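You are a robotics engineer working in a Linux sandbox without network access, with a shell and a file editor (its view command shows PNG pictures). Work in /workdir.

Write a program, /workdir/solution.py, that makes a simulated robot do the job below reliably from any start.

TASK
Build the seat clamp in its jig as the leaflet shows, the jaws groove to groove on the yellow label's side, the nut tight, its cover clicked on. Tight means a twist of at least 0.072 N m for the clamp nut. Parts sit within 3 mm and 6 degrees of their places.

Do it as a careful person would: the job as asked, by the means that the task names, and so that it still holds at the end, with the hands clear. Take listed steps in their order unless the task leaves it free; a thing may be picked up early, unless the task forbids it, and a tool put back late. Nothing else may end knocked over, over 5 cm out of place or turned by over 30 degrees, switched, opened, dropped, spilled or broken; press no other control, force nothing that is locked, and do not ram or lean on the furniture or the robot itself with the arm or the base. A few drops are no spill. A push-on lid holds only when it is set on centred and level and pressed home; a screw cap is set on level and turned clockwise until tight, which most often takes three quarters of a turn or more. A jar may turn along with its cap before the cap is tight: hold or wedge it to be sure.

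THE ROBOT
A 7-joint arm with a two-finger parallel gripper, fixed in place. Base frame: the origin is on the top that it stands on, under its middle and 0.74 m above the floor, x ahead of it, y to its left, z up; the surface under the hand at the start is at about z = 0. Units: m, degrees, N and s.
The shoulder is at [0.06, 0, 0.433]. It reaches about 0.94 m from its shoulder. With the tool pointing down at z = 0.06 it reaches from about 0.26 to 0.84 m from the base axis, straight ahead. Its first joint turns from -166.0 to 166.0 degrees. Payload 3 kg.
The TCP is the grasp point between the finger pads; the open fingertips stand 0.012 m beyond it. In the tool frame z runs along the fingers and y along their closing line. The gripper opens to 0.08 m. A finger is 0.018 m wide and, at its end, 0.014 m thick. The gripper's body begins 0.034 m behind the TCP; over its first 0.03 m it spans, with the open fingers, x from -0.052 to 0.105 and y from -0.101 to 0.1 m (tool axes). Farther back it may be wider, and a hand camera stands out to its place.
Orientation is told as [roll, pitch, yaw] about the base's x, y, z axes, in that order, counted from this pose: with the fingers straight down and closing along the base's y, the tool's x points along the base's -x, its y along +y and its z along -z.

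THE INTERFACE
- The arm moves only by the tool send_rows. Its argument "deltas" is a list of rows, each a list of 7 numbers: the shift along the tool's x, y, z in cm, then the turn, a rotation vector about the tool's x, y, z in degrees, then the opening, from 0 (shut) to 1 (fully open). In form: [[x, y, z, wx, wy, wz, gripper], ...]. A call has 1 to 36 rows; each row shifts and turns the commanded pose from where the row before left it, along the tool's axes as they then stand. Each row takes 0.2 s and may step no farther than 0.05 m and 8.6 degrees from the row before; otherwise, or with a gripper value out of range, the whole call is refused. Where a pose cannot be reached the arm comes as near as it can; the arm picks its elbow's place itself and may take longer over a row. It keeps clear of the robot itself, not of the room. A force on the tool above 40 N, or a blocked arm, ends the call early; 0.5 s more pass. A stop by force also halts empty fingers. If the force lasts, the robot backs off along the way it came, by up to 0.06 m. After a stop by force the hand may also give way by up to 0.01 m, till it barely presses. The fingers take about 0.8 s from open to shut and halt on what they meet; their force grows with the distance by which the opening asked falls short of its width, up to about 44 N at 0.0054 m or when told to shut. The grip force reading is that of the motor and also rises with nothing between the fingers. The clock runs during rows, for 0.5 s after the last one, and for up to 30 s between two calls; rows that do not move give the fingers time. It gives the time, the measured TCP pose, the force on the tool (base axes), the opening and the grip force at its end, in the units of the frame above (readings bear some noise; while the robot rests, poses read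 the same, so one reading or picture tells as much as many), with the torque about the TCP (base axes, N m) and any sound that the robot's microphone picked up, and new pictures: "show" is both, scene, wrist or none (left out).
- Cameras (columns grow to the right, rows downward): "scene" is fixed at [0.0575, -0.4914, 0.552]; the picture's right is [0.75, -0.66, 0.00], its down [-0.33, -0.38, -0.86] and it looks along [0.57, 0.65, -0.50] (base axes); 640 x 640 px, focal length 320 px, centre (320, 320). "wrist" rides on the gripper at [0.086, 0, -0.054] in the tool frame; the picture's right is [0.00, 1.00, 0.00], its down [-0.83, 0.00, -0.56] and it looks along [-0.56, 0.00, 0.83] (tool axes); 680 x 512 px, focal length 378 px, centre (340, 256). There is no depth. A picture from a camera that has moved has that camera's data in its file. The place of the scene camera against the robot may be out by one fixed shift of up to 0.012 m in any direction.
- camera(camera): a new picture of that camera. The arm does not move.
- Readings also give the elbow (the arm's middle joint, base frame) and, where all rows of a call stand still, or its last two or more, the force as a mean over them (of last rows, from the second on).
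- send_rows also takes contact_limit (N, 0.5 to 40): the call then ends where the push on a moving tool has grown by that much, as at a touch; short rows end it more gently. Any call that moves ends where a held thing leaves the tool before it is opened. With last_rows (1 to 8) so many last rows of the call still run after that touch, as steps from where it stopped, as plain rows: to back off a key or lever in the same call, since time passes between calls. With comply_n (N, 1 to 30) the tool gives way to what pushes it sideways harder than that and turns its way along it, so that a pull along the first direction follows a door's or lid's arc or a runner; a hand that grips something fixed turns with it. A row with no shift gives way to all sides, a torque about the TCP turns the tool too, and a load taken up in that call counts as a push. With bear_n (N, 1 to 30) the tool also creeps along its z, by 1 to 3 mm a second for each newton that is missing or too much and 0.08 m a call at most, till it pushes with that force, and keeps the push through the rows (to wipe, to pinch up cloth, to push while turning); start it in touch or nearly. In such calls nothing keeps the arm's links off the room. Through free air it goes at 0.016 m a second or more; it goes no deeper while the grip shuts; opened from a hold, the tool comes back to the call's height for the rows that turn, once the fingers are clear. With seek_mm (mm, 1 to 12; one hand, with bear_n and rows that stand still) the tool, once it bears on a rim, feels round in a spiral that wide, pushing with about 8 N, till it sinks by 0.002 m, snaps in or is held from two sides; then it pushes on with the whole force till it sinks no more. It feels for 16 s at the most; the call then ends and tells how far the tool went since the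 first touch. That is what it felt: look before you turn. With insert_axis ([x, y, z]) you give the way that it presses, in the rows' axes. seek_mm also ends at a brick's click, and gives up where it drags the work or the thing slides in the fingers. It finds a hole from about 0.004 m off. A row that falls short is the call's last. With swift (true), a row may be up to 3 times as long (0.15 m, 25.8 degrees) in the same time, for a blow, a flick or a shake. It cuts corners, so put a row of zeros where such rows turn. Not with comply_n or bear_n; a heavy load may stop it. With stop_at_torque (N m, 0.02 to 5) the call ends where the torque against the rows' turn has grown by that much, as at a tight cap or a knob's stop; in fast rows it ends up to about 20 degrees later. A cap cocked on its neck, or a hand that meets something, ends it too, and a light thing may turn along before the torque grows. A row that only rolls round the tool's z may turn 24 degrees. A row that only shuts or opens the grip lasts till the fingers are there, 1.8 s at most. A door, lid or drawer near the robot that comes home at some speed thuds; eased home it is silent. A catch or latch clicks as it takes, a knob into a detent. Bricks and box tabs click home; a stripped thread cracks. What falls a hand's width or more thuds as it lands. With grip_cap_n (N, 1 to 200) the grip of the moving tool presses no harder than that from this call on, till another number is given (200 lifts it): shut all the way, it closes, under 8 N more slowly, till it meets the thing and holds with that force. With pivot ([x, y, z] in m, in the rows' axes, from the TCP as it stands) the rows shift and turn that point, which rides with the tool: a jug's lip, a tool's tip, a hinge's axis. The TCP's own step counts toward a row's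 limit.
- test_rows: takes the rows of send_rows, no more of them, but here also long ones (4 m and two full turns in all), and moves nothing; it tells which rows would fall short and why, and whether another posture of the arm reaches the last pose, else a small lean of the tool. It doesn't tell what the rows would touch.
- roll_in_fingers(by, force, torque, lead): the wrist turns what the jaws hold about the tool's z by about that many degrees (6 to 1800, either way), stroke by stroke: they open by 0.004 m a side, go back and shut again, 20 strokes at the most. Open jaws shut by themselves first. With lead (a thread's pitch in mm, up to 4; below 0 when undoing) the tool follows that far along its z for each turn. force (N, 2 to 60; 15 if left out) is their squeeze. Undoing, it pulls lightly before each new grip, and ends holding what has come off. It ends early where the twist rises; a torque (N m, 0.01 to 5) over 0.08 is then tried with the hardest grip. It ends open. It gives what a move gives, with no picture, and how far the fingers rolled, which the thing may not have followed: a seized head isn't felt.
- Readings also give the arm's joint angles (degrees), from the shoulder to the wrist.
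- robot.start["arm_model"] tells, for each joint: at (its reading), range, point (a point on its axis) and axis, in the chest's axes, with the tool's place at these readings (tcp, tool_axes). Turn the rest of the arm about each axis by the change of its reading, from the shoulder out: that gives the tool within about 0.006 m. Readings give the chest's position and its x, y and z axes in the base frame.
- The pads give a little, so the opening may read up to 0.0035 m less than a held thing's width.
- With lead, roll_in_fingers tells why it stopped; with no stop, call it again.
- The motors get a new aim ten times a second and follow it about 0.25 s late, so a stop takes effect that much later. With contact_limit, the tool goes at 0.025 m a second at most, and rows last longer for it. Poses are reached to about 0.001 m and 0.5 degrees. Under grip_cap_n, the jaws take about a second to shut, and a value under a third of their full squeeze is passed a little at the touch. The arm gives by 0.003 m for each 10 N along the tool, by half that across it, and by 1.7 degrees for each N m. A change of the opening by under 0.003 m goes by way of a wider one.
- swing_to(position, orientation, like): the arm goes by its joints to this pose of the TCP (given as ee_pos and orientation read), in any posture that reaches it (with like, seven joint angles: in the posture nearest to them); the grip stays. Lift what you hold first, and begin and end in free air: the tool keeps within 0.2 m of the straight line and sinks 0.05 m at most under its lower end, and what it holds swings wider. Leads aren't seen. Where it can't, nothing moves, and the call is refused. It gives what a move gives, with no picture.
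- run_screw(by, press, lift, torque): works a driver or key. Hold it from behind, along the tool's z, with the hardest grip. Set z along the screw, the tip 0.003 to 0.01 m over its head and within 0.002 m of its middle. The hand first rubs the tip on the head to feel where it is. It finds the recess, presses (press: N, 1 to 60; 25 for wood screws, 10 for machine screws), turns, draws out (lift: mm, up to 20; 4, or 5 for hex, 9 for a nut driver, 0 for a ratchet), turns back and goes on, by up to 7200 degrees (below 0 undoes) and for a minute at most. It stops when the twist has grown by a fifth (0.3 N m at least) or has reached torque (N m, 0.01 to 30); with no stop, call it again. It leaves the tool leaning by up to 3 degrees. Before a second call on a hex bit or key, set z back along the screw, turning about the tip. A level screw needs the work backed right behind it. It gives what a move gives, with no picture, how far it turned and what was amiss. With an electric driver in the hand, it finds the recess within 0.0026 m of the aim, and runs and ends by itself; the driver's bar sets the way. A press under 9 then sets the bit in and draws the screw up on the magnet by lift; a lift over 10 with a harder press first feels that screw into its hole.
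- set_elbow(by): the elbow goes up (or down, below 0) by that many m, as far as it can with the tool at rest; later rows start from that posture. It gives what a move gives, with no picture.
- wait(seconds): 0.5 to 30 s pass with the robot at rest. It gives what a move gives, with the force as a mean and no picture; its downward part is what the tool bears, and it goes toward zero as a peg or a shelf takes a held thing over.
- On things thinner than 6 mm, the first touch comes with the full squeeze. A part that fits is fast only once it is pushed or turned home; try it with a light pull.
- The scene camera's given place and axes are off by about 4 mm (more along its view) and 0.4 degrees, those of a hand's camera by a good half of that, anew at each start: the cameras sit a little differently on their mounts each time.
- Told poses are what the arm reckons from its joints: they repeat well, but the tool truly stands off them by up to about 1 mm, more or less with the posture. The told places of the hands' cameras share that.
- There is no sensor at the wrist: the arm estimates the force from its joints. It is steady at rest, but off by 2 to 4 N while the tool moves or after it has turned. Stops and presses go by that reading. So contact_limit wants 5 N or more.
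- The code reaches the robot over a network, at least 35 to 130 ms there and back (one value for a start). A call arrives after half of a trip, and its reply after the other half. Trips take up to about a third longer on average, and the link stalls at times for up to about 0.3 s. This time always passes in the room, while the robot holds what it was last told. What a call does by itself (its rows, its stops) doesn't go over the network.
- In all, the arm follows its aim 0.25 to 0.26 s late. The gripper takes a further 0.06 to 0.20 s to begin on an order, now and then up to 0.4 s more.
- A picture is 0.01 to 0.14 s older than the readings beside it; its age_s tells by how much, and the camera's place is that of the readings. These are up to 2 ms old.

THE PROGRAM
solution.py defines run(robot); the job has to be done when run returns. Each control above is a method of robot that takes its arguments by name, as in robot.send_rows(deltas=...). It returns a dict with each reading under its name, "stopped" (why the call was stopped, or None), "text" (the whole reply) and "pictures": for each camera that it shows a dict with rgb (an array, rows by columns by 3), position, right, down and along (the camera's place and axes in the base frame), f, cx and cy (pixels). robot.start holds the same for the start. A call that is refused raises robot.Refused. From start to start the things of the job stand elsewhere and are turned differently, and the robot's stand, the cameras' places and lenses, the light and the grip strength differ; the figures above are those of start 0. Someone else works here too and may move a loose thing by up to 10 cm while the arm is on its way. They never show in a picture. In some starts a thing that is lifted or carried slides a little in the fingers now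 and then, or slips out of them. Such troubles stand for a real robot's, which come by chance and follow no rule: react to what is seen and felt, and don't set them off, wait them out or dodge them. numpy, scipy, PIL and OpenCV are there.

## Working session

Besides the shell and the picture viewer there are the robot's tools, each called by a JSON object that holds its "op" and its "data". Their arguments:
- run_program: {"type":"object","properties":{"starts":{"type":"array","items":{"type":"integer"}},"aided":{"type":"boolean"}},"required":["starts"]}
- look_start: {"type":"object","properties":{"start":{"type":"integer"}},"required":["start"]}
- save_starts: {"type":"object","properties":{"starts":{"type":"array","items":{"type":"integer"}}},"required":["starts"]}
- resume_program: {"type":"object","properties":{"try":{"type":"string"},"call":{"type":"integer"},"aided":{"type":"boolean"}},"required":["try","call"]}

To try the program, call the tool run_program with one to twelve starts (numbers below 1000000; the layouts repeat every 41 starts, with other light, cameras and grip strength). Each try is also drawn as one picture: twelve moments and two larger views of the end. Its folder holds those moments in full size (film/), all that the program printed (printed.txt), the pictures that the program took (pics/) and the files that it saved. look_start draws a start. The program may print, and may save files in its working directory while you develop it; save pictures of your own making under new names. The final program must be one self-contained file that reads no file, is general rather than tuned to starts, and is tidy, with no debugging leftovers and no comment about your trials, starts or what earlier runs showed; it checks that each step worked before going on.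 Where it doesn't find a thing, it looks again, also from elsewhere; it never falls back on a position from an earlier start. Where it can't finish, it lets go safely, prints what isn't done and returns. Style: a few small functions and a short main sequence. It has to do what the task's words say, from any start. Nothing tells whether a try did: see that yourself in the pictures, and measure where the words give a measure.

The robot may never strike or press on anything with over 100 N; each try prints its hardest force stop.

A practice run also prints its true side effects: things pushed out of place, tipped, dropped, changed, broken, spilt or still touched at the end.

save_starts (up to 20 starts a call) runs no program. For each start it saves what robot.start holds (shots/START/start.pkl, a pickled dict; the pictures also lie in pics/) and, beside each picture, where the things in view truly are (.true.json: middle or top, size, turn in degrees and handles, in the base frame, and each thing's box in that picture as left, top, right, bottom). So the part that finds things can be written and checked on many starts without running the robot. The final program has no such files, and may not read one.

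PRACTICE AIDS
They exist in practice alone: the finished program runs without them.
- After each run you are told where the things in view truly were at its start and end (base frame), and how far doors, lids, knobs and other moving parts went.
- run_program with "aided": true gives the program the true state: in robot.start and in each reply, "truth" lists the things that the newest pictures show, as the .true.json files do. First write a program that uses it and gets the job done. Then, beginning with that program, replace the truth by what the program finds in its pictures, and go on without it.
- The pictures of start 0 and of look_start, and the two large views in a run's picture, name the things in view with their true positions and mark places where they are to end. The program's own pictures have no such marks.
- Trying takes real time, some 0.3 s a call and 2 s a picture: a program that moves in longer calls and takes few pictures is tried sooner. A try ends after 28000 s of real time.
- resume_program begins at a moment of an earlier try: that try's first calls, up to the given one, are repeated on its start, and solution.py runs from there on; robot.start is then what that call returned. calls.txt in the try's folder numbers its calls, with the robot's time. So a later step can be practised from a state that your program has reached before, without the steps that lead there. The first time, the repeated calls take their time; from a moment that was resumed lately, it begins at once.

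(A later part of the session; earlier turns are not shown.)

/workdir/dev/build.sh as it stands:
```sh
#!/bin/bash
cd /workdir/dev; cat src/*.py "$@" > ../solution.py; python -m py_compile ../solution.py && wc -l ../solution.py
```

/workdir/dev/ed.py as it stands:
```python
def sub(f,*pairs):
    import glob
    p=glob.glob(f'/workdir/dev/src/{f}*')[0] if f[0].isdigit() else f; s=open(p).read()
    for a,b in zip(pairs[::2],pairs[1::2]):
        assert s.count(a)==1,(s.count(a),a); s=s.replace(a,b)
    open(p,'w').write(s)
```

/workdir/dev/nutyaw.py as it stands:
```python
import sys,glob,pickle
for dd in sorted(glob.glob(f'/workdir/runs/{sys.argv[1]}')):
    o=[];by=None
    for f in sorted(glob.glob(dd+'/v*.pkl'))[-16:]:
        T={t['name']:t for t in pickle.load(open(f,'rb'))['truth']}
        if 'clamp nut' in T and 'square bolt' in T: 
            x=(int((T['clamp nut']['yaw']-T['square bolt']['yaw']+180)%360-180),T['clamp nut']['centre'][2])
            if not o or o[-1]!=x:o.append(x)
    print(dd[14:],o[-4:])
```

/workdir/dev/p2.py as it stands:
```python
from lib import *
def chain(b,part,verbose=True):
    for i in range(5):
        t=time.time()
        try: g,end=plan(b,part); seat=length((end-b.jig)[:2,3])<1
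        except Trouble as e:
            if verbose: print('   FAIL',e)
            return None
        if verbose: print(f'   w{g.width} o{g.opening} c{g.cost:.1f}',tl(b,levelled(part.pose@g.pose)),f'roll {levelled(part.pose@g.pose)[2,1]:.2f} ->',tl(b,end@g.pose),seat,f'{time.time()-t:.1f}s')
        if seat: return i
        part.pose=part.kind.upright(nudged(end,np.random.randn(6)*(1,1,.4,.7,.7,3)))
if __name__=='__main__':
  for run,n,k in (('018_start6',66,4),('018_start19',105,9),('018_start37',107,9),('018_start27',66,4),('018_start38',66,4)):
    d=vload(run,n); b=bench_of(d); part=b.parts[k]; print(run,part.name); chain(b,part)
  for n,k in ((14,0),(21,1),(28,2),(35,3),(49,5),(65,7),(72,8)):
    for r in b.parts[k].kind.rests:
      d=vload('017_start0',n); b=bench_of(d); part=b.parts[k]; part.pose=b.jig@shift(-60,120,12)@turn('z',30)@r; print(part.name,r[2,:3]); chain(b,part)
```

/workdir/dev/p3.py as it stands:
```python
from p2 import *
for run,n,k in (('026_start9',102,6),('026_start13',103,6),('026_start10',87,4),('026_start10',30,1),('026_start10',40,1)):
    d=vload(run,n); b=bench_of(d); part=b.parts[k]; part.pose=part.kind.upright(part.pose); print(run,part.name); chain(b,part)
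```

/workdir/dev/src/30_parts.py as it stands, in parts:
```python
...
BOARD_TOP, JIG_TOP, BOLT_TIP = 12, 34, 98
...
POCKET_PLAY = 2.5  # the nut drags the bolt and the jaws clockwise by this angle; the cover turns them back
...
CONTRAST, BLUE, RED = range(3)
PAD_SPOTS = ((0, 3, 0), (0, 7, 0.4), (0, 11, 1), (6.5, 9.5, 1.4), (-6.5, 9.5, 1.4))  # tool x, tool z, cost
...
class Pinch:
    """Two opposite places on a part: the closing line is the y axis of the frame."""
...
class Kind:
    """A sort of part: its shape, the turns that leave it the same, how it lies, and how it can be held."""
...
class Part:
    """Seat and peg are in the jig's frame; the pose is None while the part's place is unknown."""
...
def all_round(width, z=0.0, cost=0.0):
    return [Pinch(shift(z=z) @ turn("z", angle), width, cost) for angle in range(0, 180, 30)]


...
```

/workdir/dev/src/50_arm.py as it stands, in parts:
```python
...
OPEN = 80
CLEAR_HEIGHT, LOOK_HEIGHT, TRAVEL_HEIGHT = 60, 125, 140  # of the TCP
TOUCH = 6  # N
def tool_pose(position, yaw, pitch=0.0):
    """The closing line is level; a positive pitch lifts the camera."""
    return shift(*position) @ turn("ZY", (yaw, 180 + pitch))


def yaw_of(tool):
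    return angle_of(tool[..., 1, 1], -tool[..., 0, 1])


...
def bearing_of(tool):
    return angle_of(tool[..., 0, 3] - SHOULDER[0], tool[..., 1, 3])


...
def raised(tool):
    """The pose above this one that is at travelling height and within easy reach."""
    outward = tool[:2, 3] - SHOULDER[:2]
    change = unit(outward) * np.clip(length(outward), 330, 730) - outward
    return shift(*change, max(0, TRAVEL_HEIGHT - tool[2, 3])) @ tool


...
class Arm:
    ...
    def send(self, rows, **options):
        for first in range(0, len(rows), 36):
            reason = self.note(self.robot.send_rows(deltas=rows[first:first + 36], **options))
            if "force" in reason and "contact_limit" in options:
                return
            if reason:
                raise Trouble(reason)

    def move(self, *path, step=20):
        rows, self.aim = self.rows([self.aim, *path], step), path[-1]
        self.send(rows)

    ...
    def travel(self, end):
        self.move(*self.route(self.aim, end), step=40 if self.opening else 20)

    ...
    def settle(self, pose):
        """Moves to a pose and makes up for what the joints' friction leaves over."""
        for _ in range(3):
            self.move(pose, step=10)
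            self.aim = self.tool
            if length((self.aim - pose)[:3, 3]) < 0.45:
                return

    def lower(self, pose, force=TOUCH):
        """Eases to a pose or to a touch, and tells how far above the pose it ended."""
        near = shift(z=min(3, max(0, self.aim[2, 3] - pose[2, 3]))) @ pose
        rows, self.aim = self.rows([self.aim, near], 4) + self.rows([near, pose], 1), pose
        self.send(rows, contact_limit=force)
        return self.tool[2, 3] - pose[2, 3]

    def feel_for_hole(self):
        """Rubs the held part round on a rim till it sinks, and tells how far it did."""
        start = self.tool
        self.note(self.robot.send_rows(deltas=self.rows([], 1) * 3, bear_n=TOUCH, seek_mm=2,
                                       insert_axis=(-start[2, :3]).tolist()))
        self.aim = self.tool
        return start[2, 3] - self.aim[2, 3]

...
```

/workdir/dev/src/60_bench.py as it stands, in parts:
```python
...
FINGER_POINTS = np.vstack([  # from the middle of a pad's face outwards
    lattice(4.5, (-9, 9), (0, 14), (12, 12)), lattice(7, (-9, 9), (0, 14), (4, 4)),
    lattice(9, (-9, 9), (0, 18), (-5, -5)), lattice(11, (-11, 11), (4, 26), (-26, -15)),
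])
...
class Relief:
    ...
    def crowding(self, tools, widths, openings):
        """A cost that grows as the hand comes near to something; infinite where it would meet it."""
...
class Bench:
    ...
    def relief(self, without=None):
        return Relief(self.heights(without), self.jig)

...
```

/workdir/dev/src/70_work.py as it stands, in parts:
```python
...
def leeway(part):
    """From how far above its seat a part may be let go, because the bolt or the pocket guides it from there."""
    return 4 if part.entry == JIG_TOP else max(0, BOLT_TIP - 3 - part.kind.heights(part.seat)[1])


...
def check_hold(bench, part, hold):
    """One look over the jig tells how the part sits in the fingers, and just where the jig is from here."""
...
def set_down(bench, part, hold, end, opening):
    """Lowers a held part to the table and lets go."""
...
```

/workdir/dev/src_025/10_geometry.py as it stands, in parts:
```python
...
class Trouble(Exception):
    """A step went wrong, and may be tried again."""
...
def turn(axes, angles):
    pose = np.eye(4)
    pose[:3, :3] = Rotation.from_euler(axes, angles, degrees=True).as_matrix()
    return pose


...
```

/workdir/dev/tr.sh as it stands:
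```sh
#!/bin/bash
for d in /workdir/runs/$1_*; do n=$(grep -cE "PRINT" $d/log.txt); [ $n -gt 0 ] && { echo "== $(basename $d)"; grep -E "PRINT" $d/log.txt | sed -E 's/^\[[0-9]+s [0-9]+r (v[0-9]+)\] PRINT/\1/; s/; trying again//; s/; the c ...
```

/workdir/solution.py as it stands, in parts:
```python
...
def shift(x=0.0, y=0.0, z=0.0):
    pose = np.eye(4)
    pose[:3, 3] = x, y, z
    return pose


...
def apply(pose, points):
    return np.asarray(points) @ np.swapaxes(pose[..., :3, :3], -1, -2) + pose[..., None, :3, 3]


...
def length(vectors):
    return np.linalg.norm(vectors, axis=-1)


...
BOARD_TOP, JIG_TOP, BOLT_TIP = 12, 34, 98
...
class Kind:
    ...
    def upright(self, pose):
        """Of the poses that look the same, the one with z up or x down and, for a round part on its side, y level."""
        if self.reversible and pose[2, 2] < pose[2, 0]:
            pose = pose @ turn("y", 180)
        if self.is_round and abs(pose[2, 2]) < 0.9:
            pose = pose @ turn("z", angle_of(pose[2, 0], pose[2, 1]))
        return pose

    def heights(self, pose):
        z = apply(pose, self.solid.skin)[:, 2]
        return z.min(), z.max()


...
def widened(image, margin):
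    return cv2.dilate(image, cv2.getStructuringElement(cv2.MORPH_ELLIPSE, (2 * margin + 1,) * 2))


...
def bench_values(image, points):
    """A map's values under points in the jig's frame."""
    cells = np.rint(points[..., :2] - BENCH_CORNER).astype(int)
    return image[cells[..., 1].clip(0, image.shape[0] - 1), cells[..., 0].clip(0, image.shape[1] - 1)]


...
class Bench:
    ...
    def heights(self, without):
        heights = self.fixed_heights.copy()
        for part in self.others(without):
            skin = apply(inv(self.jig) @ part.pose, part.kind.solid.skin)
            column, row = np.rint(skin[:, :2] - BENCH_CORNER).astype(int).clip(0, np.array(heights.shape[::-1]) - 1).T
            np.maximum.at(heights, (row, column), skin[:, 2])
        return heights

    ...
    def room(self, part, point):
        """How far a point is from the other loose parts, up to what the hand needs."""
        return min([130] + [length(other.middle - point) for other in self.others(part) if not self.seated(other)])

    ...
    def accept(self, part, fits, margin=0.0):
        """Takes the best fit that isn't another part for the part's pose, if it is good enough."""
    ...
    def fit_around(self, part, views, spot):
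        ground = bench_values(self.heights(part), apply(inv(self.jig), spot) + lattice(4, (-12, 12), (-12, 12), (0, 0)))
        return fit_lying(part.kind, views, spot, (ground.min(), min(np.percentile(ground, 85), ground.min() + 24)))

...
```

```bash
cd /workdir/dev; ./tr.sh 029 14; for s in 15 29 23; do grep -E "swing|elbow|cal" ../runs/029_start$s/log.txt | sed -E 's/^\[[0-9]+s [0-9]+r /[/' | cut -c1-130; echo; done
```

```text
== 029_start15
  1 v16 bolt: dropped
  1 v31 lower washer: dropped
  1 v41 lower black jaw: the fingers met something
  1 v44 lower black jaw: dropped
  1 v75 lower black jaw: it has moved
  1 v106 lower silver jaw: dropped
  1 v119 lower silver jaw: stopped in row 10: the held thing left the tool
  1 v129 band: dropped
  1 v151 upper black jaw: dropped
  1 v166 upper washer: stopped in row 10: the held thing left the tool
  1 v194 Not done: cover (the cover did not click)
== 029_start23
  1 v16 bolt: dropped
  1 v31 lower washer: dropped
  1 v41 lower black jaw: dropped
  1 v69 band: dropped
  1 v90 upper black jaw: dropped
  1 v98 upper black jaw: stopped in row 7: the held thing left the tool
  1 v115 upper washer: dropped
  1 v132 nut: dropped
  1 v140 nut: it has moved
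  1 v154 Not done: cover (the cover did not click)
== 029_start29
  1 v16 bolt: dropped
  1 v45 lower silver jaw: dropped
  1 v70 band: dropped
  1 v92 upper black jaw: dropped
  1 v110 upper washer: dropped
  1 v129 nut: dropped
  1 v146 cover: dropped
  1 v164 Not done: cover (the cover did not click)
[v0] swing () [ 69. -39.   1. 169.   1.  50.  -1.] 0.4
[v1] elbow [-392.  106.  754.] [-67.   -9.6 249.8] yaw -17 pitch -0
[v1] swing () [ -2.  -5.  31. 156.   6.  29.  -4.] 0.3
[v6] cal [ 85.8  -0.2 -53.1] [506.1 202.    0.4] -134.85
[v6] swing (0.0,) [ 25.  19.  -1. 139.   1.  22.  -1.] 0.7
[v13] swing (0.0,) [ 25.  19.  -0. 139.   0.  22.  -0.] 0.2
[v26] swing (0.0,) [ 24.  19.   0. 139.  -0.  21.   0.] 0.7
[v55] swing (0.0,) [ 25.  19.  -0. 139.   0.  22.  -0.] 0.4
[v68] swing (0.0,) [ 25.  20.  -1. 139.   1.  22.  -0.] 0.6
[v86] swing (0.0,) [ 25.  19.  -0. 139.   0.  21.  -0.] 0.9
[v96] swing (0.0,) [ 24.  19.   0. 139.  -0.  22.   0.] 0.2
[v116] swing (0.0,) [ 25.  19.  -1. 139.   1.  22.  -1.] 0.4
[v139] swing (0.0,) [ 25.  19.  -0. 139.   0.  22.  -0.] 0.6
[v161] swing (0.0,) [ 25.  19.  -1. 139.   1.  22.  -1.] 0.3
[v178] swing (0.0,) [ 24.  19.  -0. 139.  -0.  22.   0.] 0.4

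[v0] swing () [ 83. -39.   1. 169.   1.  50.  -1.] 0.7
[v1] elbow [421. -23. 749.] [ 69.5 -28.9 249.8] yaw -179 pitch 0
[v1] swing () [ 46.   0.  -1. 150.   0.  30.   0.] 0.6
[v2] elbow [363.  18. 724.] [  0.   39.5 279.8] yaw 90 pitch 34
[v3] elbow [288.  42. 668.] [ -0.2  -0.4 126.1] yaw -90 pitch -0
[v6] cal [ 84.4  -2.7 -53.7] [434.9 342.8   0.3] -135.0
[v6] swing (23.824060879758594,) [ 67.  24. -22. 134.  20.  25. -14.] 0.5
[v12] elbow [327.  73. 687.] [ 80.9 133.3 123.7] yaw -150 pitch 0
[v13] swing (23.824060879758594,) [ 68.  24. -23. 134.  22.  26. -15.] 0.5
[v26] swing (24.37050506937222,) [ 76.  25. -30. 134.  28.  27. -20.] 0.8
[v57] swing (23.48342638438496,) [ 67.  23. -22. 135.  21.  25. -15.] 0.8
[v60] swing (23.48342638438496,) [ 67.  24. -22. 135.  21.  25. -15.] 0.6
[v100] swing (23.75470572386859,) [ 67.  24. -22. 134.  21.  26. -15.] 0.4
[v124] swing (24.002262110860443,) [ 68.  24. -23. 134.  21.  25. -15.] 0.8
[v141] swing (23.85477217688498,) [ 68.  24. -23. 134.  21.  25. -15.] 0.4
[v157] swing (23.85477217688498,) [ 68.  24. -23. 134.  21.  25. -15.] 0.7

[v0] swing () [ 47. -39.   1. 169.   1.  50.  -0.] 0.5
[v1] elbow [422. -26. 748.] [ 70.  -29.5 249.9] yaw -179 pitch 0
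[v1] swing () [ 45.   1.   1. 149.  -0.  30.   0.] 0.4
[v2] elbow [364.  16. 723.] [  0.   39.2 280.3] yaw 90 pitch 34
[v3] elbow [291.  42. 667.] [  0.2   0.3 125.6] yaw -90 pitch -0
[v6] cal [ 85.6   0.3 -54.4] [435.  343.2  -0. ] -134.82
[v6] swing (23.530042392019027,) [ 67.  23. -22. 135.  21.  25. -15.] 0.6
[v26] swing (23.863727328173752,) [ 68.  24. -22. 134.  22.  25. -15.] 0.5
[v49] swing (23.581783046677426,) [ 67.  24. -22. 134.  21.  25. -15.] 0.5
[v52] swing (23.581783046677426,) [ 67.  24. -22. 134.  21.  25. -15.] 0.7
[v69] elbow [277.  54. 651.] [126.2 122.6  67.6] yaw 175 pitch -5
[v98] swing (23.360142354106294,) [ 67.  23. -22. 134.  20.  25. -14.] 0.5
[v115] swing (23.360142354106294,) [ 67.  23. -22. 135.  21.  25. -15.] 0.8
[v127] swing (23.591215918248356,) [ 67.  24. -22. 134.  21.  25. -15.] 0.5
[v140] elbow [311.  68. 677.] [ 37.4   3.1 139.9] yaw 10 pitch 15
[v140] swing (23.591215918248356,) [ 67.  24. -22. 134.  21.  25. -15.] 0.5
```

```bash
cd /workdir/dev; L() { sed -E 's/^\[[0-9]+s [0-9]+r /[/; s/([0-9]\.[0-9])[0-9]{5,}/\1/g; s/ +/ /g; s/misfit \[[^]]*\]//' | cut -c1-170; }; grep -E " v(97|98|99|13[7-9]|14[0-3])\]" ../runs/029_start23/log.txt | grep -v "swing\|elbow\|lower -\?[0-9]" | L; echo;  grep -E " v(40|41|4[5-9]|[5-9][0-9])\]" ../runs/029_start15/log.txt | grep -E "plan|accept|PRINT" | sed 's/lower black jaw//' | L
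```

```text
[v97] accept upper black jaw [0.55, 0.55, 0.52, 0.51] [ 50.8 -71.3 15.8]  ERR [ 0.1 0.4 -0.2] tilt 180/180 tyaw 27
[v97] plan upper black jaw w 30.0 45.0 cost 1.0 [ 49.9 -69.5 26.7] yaw 116 pitch -5 -> [ 0. -2. 102.5] yaw -90 pitch -5
[v98] picked 28.5 36.4 [ 0.5 -0. 0.2]
[v98] STOP stopped in row 7: the held thing left the tool; the commanded pose is now the measured one [ 50.6 -71. 140.4] yaw 116 pitch -4 [61.0, 21.7, -8.7, 144.3, -2.0, 
[v98] PRINT upper black jaw: stopped in row 7: the held thing left the tool; the commanded pose is now the measured one; trying again
[v137] survey 3
[v139] accept nut [0.6, 0.59, 0.56, 0.56] [34.2 3.1 38.1]  ERR [0.2 0. 0.1] tilt 0/0 tyaw -21
[v139] plan nut w 13.0 28.0 cost 0.0 [36.8 3.5 48.1] yaw 11 pitch 15 -> [ -1.3 2.3 109.9] yaw 120 pitch 15
[v140] PRINT nut: it has moved; trying again
[v142] accept nut [0.62, 0.21] [34.1 3.1 38. ]  ERR [0.1 0.1 0. ] tilt 1/0 tyaw -21
[v142] plan nut w 13.0 28.0 cost 0.0 [37.7 3.6 47.7] yaw -171 pitch -21 -> [ 3.5 0. 109.7] yaw 180 pitch -20
[v143] picked 12.1 37.0 [-0.7 0. -1.2]

[v40] accept [0.53, 0.49] [-190.4 -69.8 27.6]  ERR [-0.4 -0.3 0.1] tilt 0/0 tyaw -0
[v40] plan w 30.0 45.0 cost 0.0 [-190.3 -72.8 30.6] yaw 90 pitch -0 -> [ 0.1 -3. 94.5] yaw 92 pitch 0
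[v41] PRINT : the fingers met something; trying again
[v74] accept [0.25, 0.24, 0.24, 0.23] [ 18.9 -39.3 56.4]  ERR [ 78.2 -21.3 30.6] tilt 91/125 tyaw -173
[v74] plan w 33.7 48.7 cost 2.2 [ 16.5 -50.6 54.5] yaw -94 pitch 64 -> [-121.9 -200. 14.8] yaw 180 pitch -25
[v75] PRINT : it has moved; trying again
[v92] accept [0.29, 0.25, 0.22, 0.19] [-61.7 -16.8 26.9]  ERR [-0.3 -0.8 1.3] tilt 124/125 tyaw -173
[v92] plan w 33.7 48.7 cost 1.8 [-69.9 -19.7 33.8] yaw -174 pitch 51 -> [-66. -90. 26.4] yaw -0 pitch -5
[v95] accept [0.6, 0.49] [-64.8 -91.7 15.8]  ERR [-0.6 0.2 0.3] tilt 179/180 tyaw 1
[v95] plan w 30.0 45.0 cost 1.4 [-64.6 -93.8 26.1] yaw -90 pitch 61 -> [-109.6 -200. 20.4] yaw 180 pitch -30
[v98] accept [0.43, 0.38] [-121. -200.5 19.1]  ERR [-0.1 -0.3 0.7] tilt 90/90 tyaw -90
[v98] plan w 30.0 45.0 cost 0.0 [-122.7 -200.6 18.6] yaw -179 pitch 35 -> [ 0. -0.6 93.3] yaw -88 pitch -55
```

```bash
cd /workdir/dev; python - <<'E'
from ed import sub
import glob
p=glob.glob('src/60*')[0]; s=open(p).read()
a,b=s.index('    def accept('),s.index('    def fit_around(')
s=s[:a]+'''    def accept(self, part, fits, margin=0.0):
        """Takes the best good fit for the part's pose, unless it floats, is sunk in the bench or is another part."""
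        support = widened(self.heights(part), 3)
        for _, pose in ranked(fit for fit in fits if fit[0] >= part.kind.least_match + margin):
            middle, skin = apply(pose, part.kind.solid.middle)[0], apply(inv(self.jig) @ pose, part.kind.solid.skin)
            floating = (skin[:, 2] - bench_values(support, skin)).min() > 5
            sunk = min(bench_values(self.fixed_heights, skin).min(), BOARD_TOP) - skin[:, 2].min()
            in_stack = length(middle[:2] - self.jig[:2, 3]) < 12 and middle[2] < part.seat[2, 3] - part.travel - 2.5
            if not (floating or sunk > 3.5 or in_stack or self.room(part, middle) < 7):
                part.pose = part.kind.upright(shift(z=max(sunk, 0)) @ pose)
                return True
        return False

'''+s[b:]
open(p,'w').write(s)
sub('60','(300, 0, 340)','(340, 0, 340)')
E
./build.sh; awk 'length>120{print FILENAME":"FNR": "$0}' src/*.py; python -m pyflakes ../solution.py 2>&1 | head
```

```text
1233 ../solution.py
src/30_parts.py:28:     """The tool's poses in a part's frame for each pinch, lean and spot on the pads, with a wide and a narrow opening."""
src/30_parts.py:101:     nut = Kind(nut_shape, [Pinch(turn("z", angle), *((13, 0) if angle % 60 else (15, 2))) for angle in range(0, 180, 30)],
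src/30_parts.py:103:     cover = Kind(cover_shape, all_round(23.4) + all_round(23.4, -3, 0.5), [(0, 0), (0, 90), (0, 180)], 0.33, spin=30, colour=RED)
src/50_arm.py:106:                 rows.append(np.r_[back.apply(change[:3]) / 10 / count, change[3:] / count, self.opening / OPEN].tolist())
src/50_arm.py:142:             self.note(self.robot.swing_to(position=(position / 1000).tolist(), orientation=[0, 0, bearing], like=joints))
src/60_bench.py:40:         spread = [np.multiply.outer(np.broadcast_to(half, len(tools)), [[0, 1, 0]]) for half in (widths / 2, openings / 2)]
src/60_bench.py:169:         tools = np.array([tool_pose((*point[:2], LOOK_HEIGHT), yaw_of(self.jig) + yaw) @ shift(x, y) for yaw, x, y in ways])
python3.13: No module named pyflakes
```

```bash
cd /workdir/dev; python - <<'E'
from ed import sub
import glob
sub('30','"""The tool\'s poses in a part\'s frame for each pinch, lean and spot on the pads, with a wide and a narrow opening."""','"""Tool poses in a part\'s frame for each pinch, lean and spot on the pads, with a wide and a narrow opening."""')
p=glob.glob('src/30*')[0]; s=open(p).read()
a,b=s.index('def jaw_kind('),s.index('    over, ahead =')
s=s[:a]+'''def bolt_kind():
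    pinches = [Pinch(shift(z=z) @ turn("z", angle), 8, cost) for z, cost in ((14, 0), (25, 2)) for angle in (0, 90)]
    return Kind(bolt_shape, pinches, rests=[(0, 92), (0, 0)], least_match=0.27, spin=90)


def washer_kind():
    return Kind(washer_shape, all_round(22), rests=[(0, 0)], least_match=0.28, spin=30, reversible=True)


def jaw_kind(shape):
    pinches = [Pinch(shift(y=-3) @ turn("z", 90), 30), Pinch(shift(y=-1.9), 33.7, cost=0.8)]
    return Kind(shape, pinches, rests=[(0, 0), (90, 0), (180, 0), (0, 90), (0, -90)], least_match=0.28)


def band_kind():
    pinches = [Pinch(shift(0, 21, 10) @ turn("z", 90), 22),
               Pinch(shift(0, 15.5, 3) @ turn("x", -12.6), 54.4, cost=1, for_fitting=False),
               Pinch(shift(y=29.1) @ turn("x", 90), 26.7, for_fitting=False)]
    return Kind(band_shape, pinches, rests=[(5, 0), (0, 90)], least_match=0.3, reversible=True, colour=BLUE,
                pads=PAD_SPOTS[:2])


def nut_kind():
    flats = [Pinch(turn("z", angle), 13) for angle in (30, 90, 150)]
    corners = [Pinch(turn("z", angle), 15, cost=2) for angle in (0, 60, 120)]
    return Kind(nut_shape, flats + corners, rests=[(0, 0), (0, 105), (0, 180)], least_match=0.34, spin=30,
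                pads=((0, 10.3, 0), *PAD_SPOTS[3:]))


def cover_kind():
    pinches = all_round(23.4) + all_round(23.4, z=-3, cost=0.5)
    return Kind(cover_shape, pinches, rests=[(0, 0), (0, 90), (0, 180)], least_match=0.33, spin=30, colour=RED)


def clamp_parts():
    """The parts in the leaflet's order."""
    washer, black, silver = washer_kind(), jaw_kind(black_jaw_shape), jaw_kind(silver_jaw_shape)
'''+s[b:]
for n in ('bolt','band','nut','cover'): s=s.replace(f'Part("{n}", {n},',f'Part("{n}", {n}_kind(),')
open(p,'w').write(s)
sub('30','''    """Seat and peg are in the jig's frame; the pose is None while the part's place is unknown."""
    name: str
    kind: Kind
    seat: np.ndarray
    peg: np.ndarray = None
    entry: float = BOLT_TIP
    travel: float = 0.0
    snaps: bool = False
    pose: np.ndarray = None
''','''    name: str
    kind: Kind
    seat: np.ndarray  # where it is put, in the jig's frame
    peg: np.ndarray = None  # its holder on the board, where it is looked for first
    entry: float = BOLT_TIP  # the height of what it goes onto or into
    travel: float = 0.0  # how far it is screwed down from its seat
    snaps: bool = False
    pose: np.ndarray = None  # None while its place is unknown
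''')
sub('50','''        rows = []
        for start, end in zip(path, path[1:]):''','''        """Rows that lead through the poses in steps no longer and no wider than these; at least one."""
        rows, grip = [], self.opening / OPEN
        for start, end in zip(path, path[1:]):''','change[3:] / count, self.opening / OPEN].tolist())','change[3:] / count, grip].tolist())','[[0.0] * 6 + [self.opening / OPEN]]','[[0.0] * 6 + [grip]]',
'def rows(self, path, step, swing=8):','def rows(self, path=(), step=20, angle=8):','length(change[3:]) / swing)','length(change[3:]) / angle)',
'self.rows([], 1) * 3','self.rows() * 3','self.send(self.rows([], 1))','self.send(self.rows())','self.send(self.rows([], 1), show','self.send(self.rows(), show',
'''        bearing = float(bearing_of(self.aim))
        joints[::2] = bearing + lean, -lean, lean, -lean''','''        yaw = float(yaw_of(self.aim))
        joints[::2] = yaw + lean, -lean, lean, -lean''','orientation=[0, 0, bearing]','orientation=[0, 0, yaw]')
sub('60','''        spread = [np.multiply.outer(np.broadcast_to(half, len(tools)), [[0, 1, 0]]) for half in (widths / 2, openings / 2)]
        finger = np.concatenate([FINGER_POINTS[:20] + spread[0], FINGER_POINTS + spread[1]], axis=1)
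''','''        shut, wide = (np.broadcast_to(gap, len(tools))[:, None, None] * (0, 0.5, 0) for gap in (widths, openings))
        finger = np.concatenate([FINGER_POINTS[:20] + shut, FINGER_POINTS + wide], axis=1)
''','''        arm, views = self.arm, []
''','''        arm, views, above = self.arm, [], (*point[:2], LOOK_HEIGHT)
''','tool_pose((*point[:2], LOOK_HEIGHT), yaw_of','tool_pose(above, yaw_of')
p=glob.glob('src/70*')[0]; s=open(p).read()
a,b=s.index('def insert('),s.index('def set_down(')
s=s[:a]+'''def release_height(bench, part, grasp, tool):
    """How far above this pose the hand has to stop; a little below it, so as to feel the seat, if there is room."""
    raises = np.arange(0, leeway(part) + 2, 0.5)
    tools = np.array([shift(z=up - 1.5) @ tool for up in raises])
    free = np.isfinite(bench.relief(part).crowding(tools, grasp.width, grasp.opening))
    if not free.any():
        raise Trouble("it sits too badly in the fingers")
    return raises[free][0] or -2.5


def ease_on(arm, part, tool, height):
    """Lowers a held part towards its seat, and tells whether it went far enough to be let go."""
    short = height + arm.lower(shift(z=height) @ tool, 2 * TOUCH if part.snaps else TOUCH)
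    if part.entry == JIG_TOP and short > leeway(part):
        short -= arm.feel_for_hole()
    if part.snaps and arm.heard_snap:
        arm.move(part.pose @ turn("z", POCKET_PLAY) @ inv(part.pose) @ arm.tool)
        return True
    return short < leeway(part) + 1.8


def insert(bench, part, grasp, hold, seat):
    """Threads a held part onto the bolt, or the bolt into its pocket, as far as the hand can go, and lets go."""
    arm, seat = bench.arm, inv(bench.jig) @ seat
    above = shift(z=part.entry + 6 - part.kind.heights(seat)[0])
    arm.travel(raised(above @ bench.jig @ seat @ hold))
    part.pose = bench.jig @ seat
    for offset in (0, 0, 1.2, -1.2, 2.4, -2.4):
        hold = check_hold(bench, part, hold)
        arm.move(above @ bench.jig @ seat @ hold, step=10)
        hold = check_hold(bench, part, hold)
        tool = bench.jig @ seat @ hold
        tool = shift(*offset * np.cross(tool[:3, 1], (0, 0, 1))) @ tool
        arm.settle(above @ tool)
        if ease_on(arm, part, tool, release_height(bench, part, grasp, tool)):
            arm.grip(grasp.opening)
            return
        arm.move(shift(z=10) @ above @ tool, step=8)
    raise Trouble("it doesn't go on")


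'''+s[b:]
open(p,'w').write(s)
E
./build.sh; awk 'length>120{print FILENAME":"FNR": "$0}' src/*.py; OMP_NUM_THREADS=1 python p3.py 2>&1 | tail -3 | cut -c1-150; ./build.sh hook.py
```

```text
1262 ../solution.py
026_start10 lower washer
   w21.65368822220057 o36.65368822220057 c3.0 [-71.4 -29.2  24.9] yaw -177 pitch -5 roll -0.00 -> [ -24.8 -195.6   13. ] yaw 138 pitch -5 False 3.4s
   w22.0 o37.0 c1.0 [ -19.2 -200.8   12.7] yaw 116 pitch 0 roll 0.00 -> [  0.  -0. 105.] yaw 90 pitch 0 True 2.0s
1320 ../solution.py
```

{"op": "run_program", "data": {"starts": [40,32,18,22,24,28,30,31], "aided": true}}

```text
start 40: the program ran to its end; ended at 782 s after 416 calls; force stops 0; side effects: none; picture: runs/030_start40/film.png
truly, at the start (base frame, m): square bolt middle [0.647, 0.201, 0.049], turned -135.0 degrees; washer middle [0.506, 0.3, 0.025], turned -135.0 degrees; black jaw middle [0.554, 0.351, 0.028], turned -135.0 degrees; silver jaw middle [0.61, 0.295, 0.028], turned 45.0 degrees; post band middle [0.736, 0.233, 0.024], turned 59.0 degrees; silver jaw middle [0.342, 0.026, 0.028], turned -135.0 degrees; black jaw middle [0.285, 0.083, 0.028], turned 45.0 degrees; washer middle [0.336, 0.131, 0.025], turned -135.0 degrees; clamp nut middle [0.392, 0.074, 0.028], turned -135.0 degrees; nut cover middle [0.561, 0.272, 0.019], turned -149.0 degrees; clamp jig middle [0.477, 0.159, 0.033], turned -135.0 degrees; clamp work board middle [0.499, 0.138, 0.015], turned -135.0 degrees
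truly, at the end (base frame, m): silver jaw middle [0.469, 0.167, 0.047], turned 46.0 degrees; post band middle [0.482, 0.155, 0.061], turned -134.0 degrees; black jaw middle [0.469, 0.167, 0.083], turned 44.0 degrees; nut cover middle [0.47, 0.166, 0.097], turned 113.0 degrees; clamp jig middle [0.477, 0.159, 0.033], turned -135.0 degrees; clamp work board middle [0.499, 0.138, 0.015], turned -135.0 degrees; clamp leaflet middle [0.747, 0.009, 0.133], turned -136.0 degrees

start 32: the program ran to its end; ended at 751 s after 418 calls; force stops 0; side effects: none; picture: runs/030_start32/film.png
truly, at the start (base frame, m): square bolt middle [0.612, 0.378, 0.049], turned -135.0 degrees; washer middle [0.47, 0.477, 0.025], turned -135.0 degrees; black jaw middle [0.518, 0.528, 0.028], turned -135.0 degrees; silver jaw middle [0.575, 0.472, 0.028], turned 45.0 degrees; post band middle [0.48, 0.436, 0.024], turned -49.0 degrees; silver jaw middle [0.306, 0.203, 0.028], turned -135.0 degrees; black jaw middle [0.25, 0.259, 0.028], turned 45.0 degrees; washer middle [0.301, 0.308, 0.025], turned -135.0 degrees; clamp nut middle [0.357, 0.251, 0.028], turned -135.0 degrees; nut cover middle [0.603, 0.327, 0.019], turned 39.0 degrees; clamp jig middle [0.442, 0.336, 0.033], turned -135.0 degrees; clamp work board middle [0.463, 0.315, 0.015], turned -135.0 degrees
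truly, at the end (base frame, m): silver jaw middle [0.434, 0.345, 0.047], turned 46.0 degrees; post band middle [0.446, 0.332, 0.061], turned -134.0 degrees; black jaw middle [0.434, 0.344, 0.083], turned 46.0 degrees; nut cover middle [0.435, 0.343, 0.097], turned -1.0 degrees; clamp jig middle [0.442, 0.336, 0.033], turned -135.0 degrees; clamp work board middle [0.463, 0.315, 0.015], turned -135.0 degrees; clamp leaflet middle [0.647, 0.121, 0.133], turned -134.0 degrees

start 18: the program ran to its end; ended at 817 s after 438 calls; force stops 0; side effects: none; picture: runs/030_start18/film.png
truly, at the start (base frame, m): square bolt middle [0.682, 0.237, 0.049], turned -135.0 degrees; washer middle [0.541, 0.336, 0.025], turned -135.0 degrees; black jaw middle [0.589, 0.387, 0.028], turned -135.0 degrees; silver jaw middle [0.646, 0.33, 0.028], turned 45.0 degrees; post band middle [0.53, -0.015, 0.024], turned -21.0 degrees; silver jaw middle [0.377, 0.061, 0.028], turned -135.0 degrees; black jaw middle [0.32, 0.118, 0.028], turned 45.0 degrees; washer middle [0.371, 0.166, 0.025], turned -135.0 degrees; clamp nut middle [0.428, 0.11, 0.028], turned -135.0 degrees; nut cover middle [0.405, -0.057, 0.019], turned -136.0 degrees; clamp jig middle [0.513, 0.194, 0.033], turned -135.0 degrees; clamp work board middle [0.534, 0.173, 0.015], turned -135.0 degrees
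truly, at the end (base frame, m): black jaw middle [0.504, 0.203, 0.04], turned -136.0 degrees; silver jaw middle [0.504, 0.203, 0.047], turned 46.0 degrees; post band middle [0.517, 0.19, 0.061], turned -134.0 degrees; silver jaw middle [0.505, 0.203, 0.075], turned -136.0 degrees; black jaw middle [0.504, 0.203, 0.083], turned 45.0 degrees; nut cover middle [0.505, 0.202, 0.097], turned -153.0 degrees; clamp jig middle [0.513, 0.194, 0.033], turned -135.0 degrees; clamp work board middle [0.534, 0.173, 0.015], turned -135.0 degrees; clamp leaflet middle [0.745, 0.01, 0.133], turned -136.0 degrees

start 22: the program ran to its end; ended at 734 s after 420 calls; force stops 0; side effects: none; picture: runs/030_start22/film.png
truly, at the start (base frame, m): square bolt middle [0.647, 0.343, 0.049], turned -135.0 degrees; washer middle [0.506, 0.442, 0.025], turned -135.0 degrees; black jaw middle [0.554, 0.493, 0.028], turned -135.0 degrees; silver jaw middle [0.61, 0.436, 0.028], turned 45.0 degrees; post band middle [0.583, 0.172, 0.024], turned 50.0 degrees; silver jaw middle [0.342, 0.168, 0.028], turned -135.0 degrees; black jaw middle [0.285, 0.224, 0.028], turned 45.0 degrees; washer middle [0.336, 0.272, 0.025], turned -135.0 degrees; clamp nut middle [0.392, 0.216, 0.028], turned -135.0 degrees; nut cover middle [0.561, 0.134, 0.019], turned 98.0 degrees; clamp jig middle [0.477, 0.3, 0.033], turned -135.0 degrees; clamp work board middle [0.499, 0.279, 0.015], turned -135.0 degrees
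truly, at the end (base frame, m): black jaw middle [0.468, 0.309, 0.04], turned -135.0 degrees; silver jaw middle [0.468, 0.309, 0.047], turned 45.0 degrees; post band middle [0.481, 0.297, 0.061], turned -134.0 degrees; silver jaw middle [0.469, 0.309, 0.075], turned -136.0 degrees; black jaw middle [0.468, 0.309, 0.083], turned 44.0 degrees; nut cover middle [0.47, 0.308, 0.097], turned 116.0 degrees; clamp jig middle [0.477, 0.3, 0.033], turned -135.0 degrees; clamp work board middle [0.499, 0.279, 0.015], turned -135.0 degrees; clamp leaflet middle [0.72, 0.104, 0.133], turned -136.0 degrees

start 24: the program ran to its end; ended at 738 s after 424 calls; force stops 0; side effects: none; picture: runs/030_start24/film.png
truly, at the start (base frame, m): square bolt middle [0.753, 0.237, 0.049], turned -135.0 degrees; washer middle [0.612, 0.336, 0.025], turned -135.0 degrees; black jaw middle [0.66, 0.387, 0.028], turned -135.0 degrees; silver jaw middle [0.716, 0.33, 0.028], turned 45.0 degrees; post band middle [0.713, 0.185, 0.024], turned -128.0 degrees; silver jaw middle [0.448, 0.061, 0.028], turned -135.0 degrees; black jaw middle [0.391, 0.118, 0.028], turned 45.0 degrees; washer middle [0.442, 0.166, 0.025], turned -135.0 degrees; clamp nut middle [0.499, 0.109, 0.028], turned -135.0 degrees; nut cover middle [0.808, 0.231, 0.019], turned -17.0 degrees; clamp leaflet middle [0.772, -0.041, 0.133], turned -135.0 degrees; clamp jig middle [0.583, 0.194, 0.033], turned -135.0 degrees; clamp work board middle [0.605, 0.173, 0.015], turned -135.0 degrees
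truly, at the end (base frame, m): silver jaw middle [0.575, 0.203, 0.047], turned 45.0 degrees; post band middle [0.587, 0.19, 0.061], turned -136.0 degrees; black jaw middle [0.575, 0.203, 0.083], turned 43.0 degrees; nut cover middle [0.576, 0.201, 0.097], turned 3.0 degrees; clamp jig middle [0.583, 0.194, 0.033], turned -135.0 degrees; clamp work board middle [0.605, 0.173, 0.015], turned -135.0 degrees; clamp leaflet middle [0.772, -0.041, 0.133], turned -135.0 degrees

start 28: the program ran to its end; ended at 329 s after 228 calls; force stops 0; side effects: none; picture: runs/030_start28/film.png
truly, at the start (base frame, m): square bolt middle [0.682, 0.307, 0.049], turned -135.0 degrees; washer middle [0.541, 0.406, 0.025], turned -135.0 degrees; black jaw middle [0.589, 0.457, 0.028], turned -135.0 degrees; silver jaw middle [0.646, 0.401, 0.028], turned 45.0 degrees; post band middle [0.755, 0.352, 0.024], turned 56.0 degrees; silver jaw middle [0.377, 0.132, 0.028], turned -135.0 degrees; black jaw middle [0.32, 0.189, 0.028], turned 45.0 degrees; washer middle [0.371, 0.237, 0.025], turned -135.0 degrees; clamp nut middle [0.428, 0.18, 0.028], turned -135.0 degrees; nut cover middle [0.234, 0.231, 0.007], turned -97.0 degrees; clamp jig middle [0.513, 0.265, 0.033], turned -135.0 degrees; clamp work board middle [0.534, 0.244, 0.015], turned -135.0 degrees
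truly, at the end (base frame, m): square bolt middle [0.505, 0.272, 0.061], turned -135.0 degrees; washer middle [0.505, 0.272, 0.036], turned 135.0 degrees; black jaw middle [0.589, 0.457, 0.028], turned -135.0 degrees; silver jaw middle [0.646, 0.401, 0.028], turned 45.0 degrees; post band middle [0.755, 0.352, 0.024], turned 56.0 degrees; silver jaw middle [0.377, 0.132, 0.028], turned -135.0 degrees; black jaw middle [0.32, 0.189, 0.028], turned 45.0 degrees; washer middle [0.371, 0.237, 0.025], turned -135.0 degrees; clamp nut middle [0.428, 0.18, 0.028], turned -135.0 degrees; nut cover middle [0.234, 0.231, 0.007], turned -97.0 degrees; clamp jig middle [0.513, 0.265, 0.033], turned -135.0 degrees; clamp work board middle [0.534, 0.244, 0.015], turned -135.0 degrees; clamp leaflet middle [0.703, 0.028, 0.133], turned -136.0 degrees
Not done: lower washer, lower black jaw, lower silver jaw, band, upper silver jaw, upper black jaw, upper washer, nut, cover (the lower washer is nowhere in sight)

start 30: the program ran to its end; ended at 797 s after 449 calls; force stops 0; side effects: none; picture: runs/030_start30/film.png
truly, at the start (base frame, m): square bolt middle [0.647, 0.343, 0.049], turned -135.0 degrees; washer middle [0.506, 0.442, 0.025], turned -135.0 degrees; black jaw middle [0.554, 0.493, 0.028], turned -135.0 degrees; silver jaw middle [0.61, 0.436, 0.028], turned 45.0 degrees; post band middle [0.316, 0.342, 0.012], turned 150.0 degrees; silver jaw middle [0.342, 0.168, 0.028], turned -135.0 degrees; black jaw middle [0.285, 0.224, 0.028], turned 45.0 degrees; washer middle [0.336, 0.272, 0.025], turned -135.0 degrees; clamp nut middle [0.392, 0.216, 0.028], turned -135.0 degrees; nut cover middle [0.397, 0.335, 0.019], turned 175.0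 degrees
truly, at the end (base frame, m): silver jaw middle [0.469, 0.309, 0.047], turned 45.0 degrees; post band middle [0.482, 0.296, 0.061], turned -134.0 degrees; silver jaw middle [0.469, 0.309, 0.075], turned -135.0 degrees; black jaw middle [0.469, 0.309, 0.083], turned 45.0 degrees; nut cover middle [0.47, 0.308, 0.097], turned -166.0 degrees; clamp jig middle [0.477, 0.3, 0.033], turned -135.0 degrees; clamp work board middle [0.499, 0.279, 0.015], turned -135.0 degrees; clamp leaflet middle [0.697, 0.094, 0.133], turned -134.0 degrees

start 31: the program ran to its end; ended at 814 s after 450 calls; force stops 0; side effects: none; picture: runs/030_start31/film.png
truly, at the start (base frame, m): square bolt middle [0.718, 0.272, 0.049], turned -135.0 degrees; washer middle [0.576, 0.371, 0.025], turned -135.0 degrees; black jaw middle [0.624, 0.422, 0.028], turned -135.0 degrees; silver jaw middle [0.681, 0.365, 0.028], turned 45.0 degrees; post band middle [0.352, 0.282, 0.012], turned -171.0 degrees; silver jaw middle [0.412, 0.097, 0.028], turned -135.0 degrees; black jaw middle [0.356, 0.153, 0.028], turned 45.0 degrees; washer middle [0.407, 0.201, 0.025], turned -135.0 degrees; clamp nut middle [0.463, 0.145, 0.028], turned -135.0 degrees; nut cover middle [0.412, 0.386, 0.007], turned 5.0 degrees; clamp leaflet middle [0.763, 0.012, 0.133], turned -137.0 degrees; clamp jig middle [0.548, 0.23, 0.033], turned -135.0 degrees; clamp work board middle [0.569, 0.208, 0.015], turned -135.0 degrees
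truly, at the end (base frame, m): black jaw middle [0.54, 0.238, 0.04], turned -137.0 degrees; silver jaw middle [0.54, 0.239, 0.047], turned 44.0 degrees; post band middle [0.553, 0.226, 0.061], turned -134.0 degrees; silver jaw middle [0.54, 0.238, 0.075], turned -135.0 degrees; black jaw middle [0.54, 0.238, 0.083], turned 44.0 degrees; nut cover middle [0.541, 0.237, 0.097], turned -1.0 degrees; clamp jig middle [0.548, 0.23, 0.033], turned -135.0 degrees; clamp work board middle [0.569, 0.208, 0.015], turned -135.0 degrees; clamp leaflet middle [0.763, 0.012, 0.133], turned -137.0 degrees
```

```bash
cd /workdir/dev; ./tr.sh 030 8; grep -hE "unreach|STOP" ../runs/030_*/log.txt | grep -v "twist\|stroke" | cut -c1-250 | head; for d in ../runs/030_*; do grep elbow $d/log.txt | tail -1 | cut -c1-100; done; python nutyaw.py '030_*' | awk '{print $1,$(NF-1),$NF}' | tr '\n' ' '
```

```text
== 030_start28
  1 v67 Not done: lower washer, lower black jaw, lower silver jaw, band, upper silver jaw, upper black jaw
== 030_start31
  1 v85 cover: it has moved
[778s 1057r v87] elbow [317.  22. 655.] [254.8 113.1  56.6] yaw 109 pitch -0
[17s 17r v3] elbow [295.  13. 667.] [  0.2   0.1 125.8] yaw -90 pitch -0
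[210s 262r v33] elbow [308. -83. 650.] [  0.3  -1.5 125.3] yaw -150 pitch -0
[204s 255r v35] elbow [370.  33. 685.] [169.7 196.7 124.6] yaw 150 pitch -0
[6s 5r v1] elbow [-421.    8.  747.] [-69.4 -24.3 250.2] yaw -5 pitch 0
[294s 336r v44] elbow [321. -28. 659.] [  0.2  21.1 139.6] yaw -90 pitch -0
[17s 14r v3] elbow [289.  44. 667.] [ -0.1   0.5 125.6] yaw -90 pitch -0
[343s 391r v50] elbow [256.  11. 656.] [190.1   7.3  61. ] yaw 90 pitch 4
030_start18 (-85, 0.092)] 030_start22 (-48, 0.092)] 030_start24 (-80, 0.092)] 030_start28 [(0, 0.028)] 030_start30 (-48, 0.092)] 030_start31 (-80, 0.092)] 030_start32 (-140, 0.092)] 030_start40 (-85, 0.092)] 
```

```bash
cd /workdir/dev; ls; ls src; wc -l src/*; cat build.sh; ls ../runs | tail -20
```

```text
base.py
build.sh
c1.py
c2.py
cal.pkl
cm.py
coarse.py
d1.py
data.py
drop.py
e1.py
e2.py
ed.py
f1.py
f2.py
f3.py
f3b.py
f4.py
f5.py
f6.py
fk.py
g1.py
g2.py
g3.py
g4.py
g5.py
g6.py
h1.py
hook.py
j1.py
j2.py
lay.py
lay2.py
lib.py
m1.png
m2.png
mont.py
nutyaw.py
o1.txt
p1.py
p2.py
p3.py
p4.py
s1.py
src
src_025
st.py
t1.py
t2.py
t3.py
t4.py
t5.py
t6.py
t7.py
t8.py
tr.sh
truth.py
x1.py
yw.py
10_geometry.py
20_shapes.py
30_parts.py
40_vision.py
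50_arm.py
60_bench.py
70_work.py
   78 src/10_geometry.py
  133 src/20_shapes.py
  136 src/30_parts.py
  202 src/40_vision.py
  199 src/50_arm.py
  257 src/60_bench.py
  257 src/70_work.py
 1262 total
#!/bin/bash
cd /workdir/dev; cat src/*.py "$@" > ../solution.py; python -m py_compile ../solution.py && wc -l ../solution.py
027_start15
027_start18
027_start22
027_start23
027_start24
027_start28
027_start29
027_start30
028_start23
029_start15
029_start23
029_start29
030_start18
030_start22
030_start24
030_start28
030_start30
030_start31
030_start32
030_start40
```

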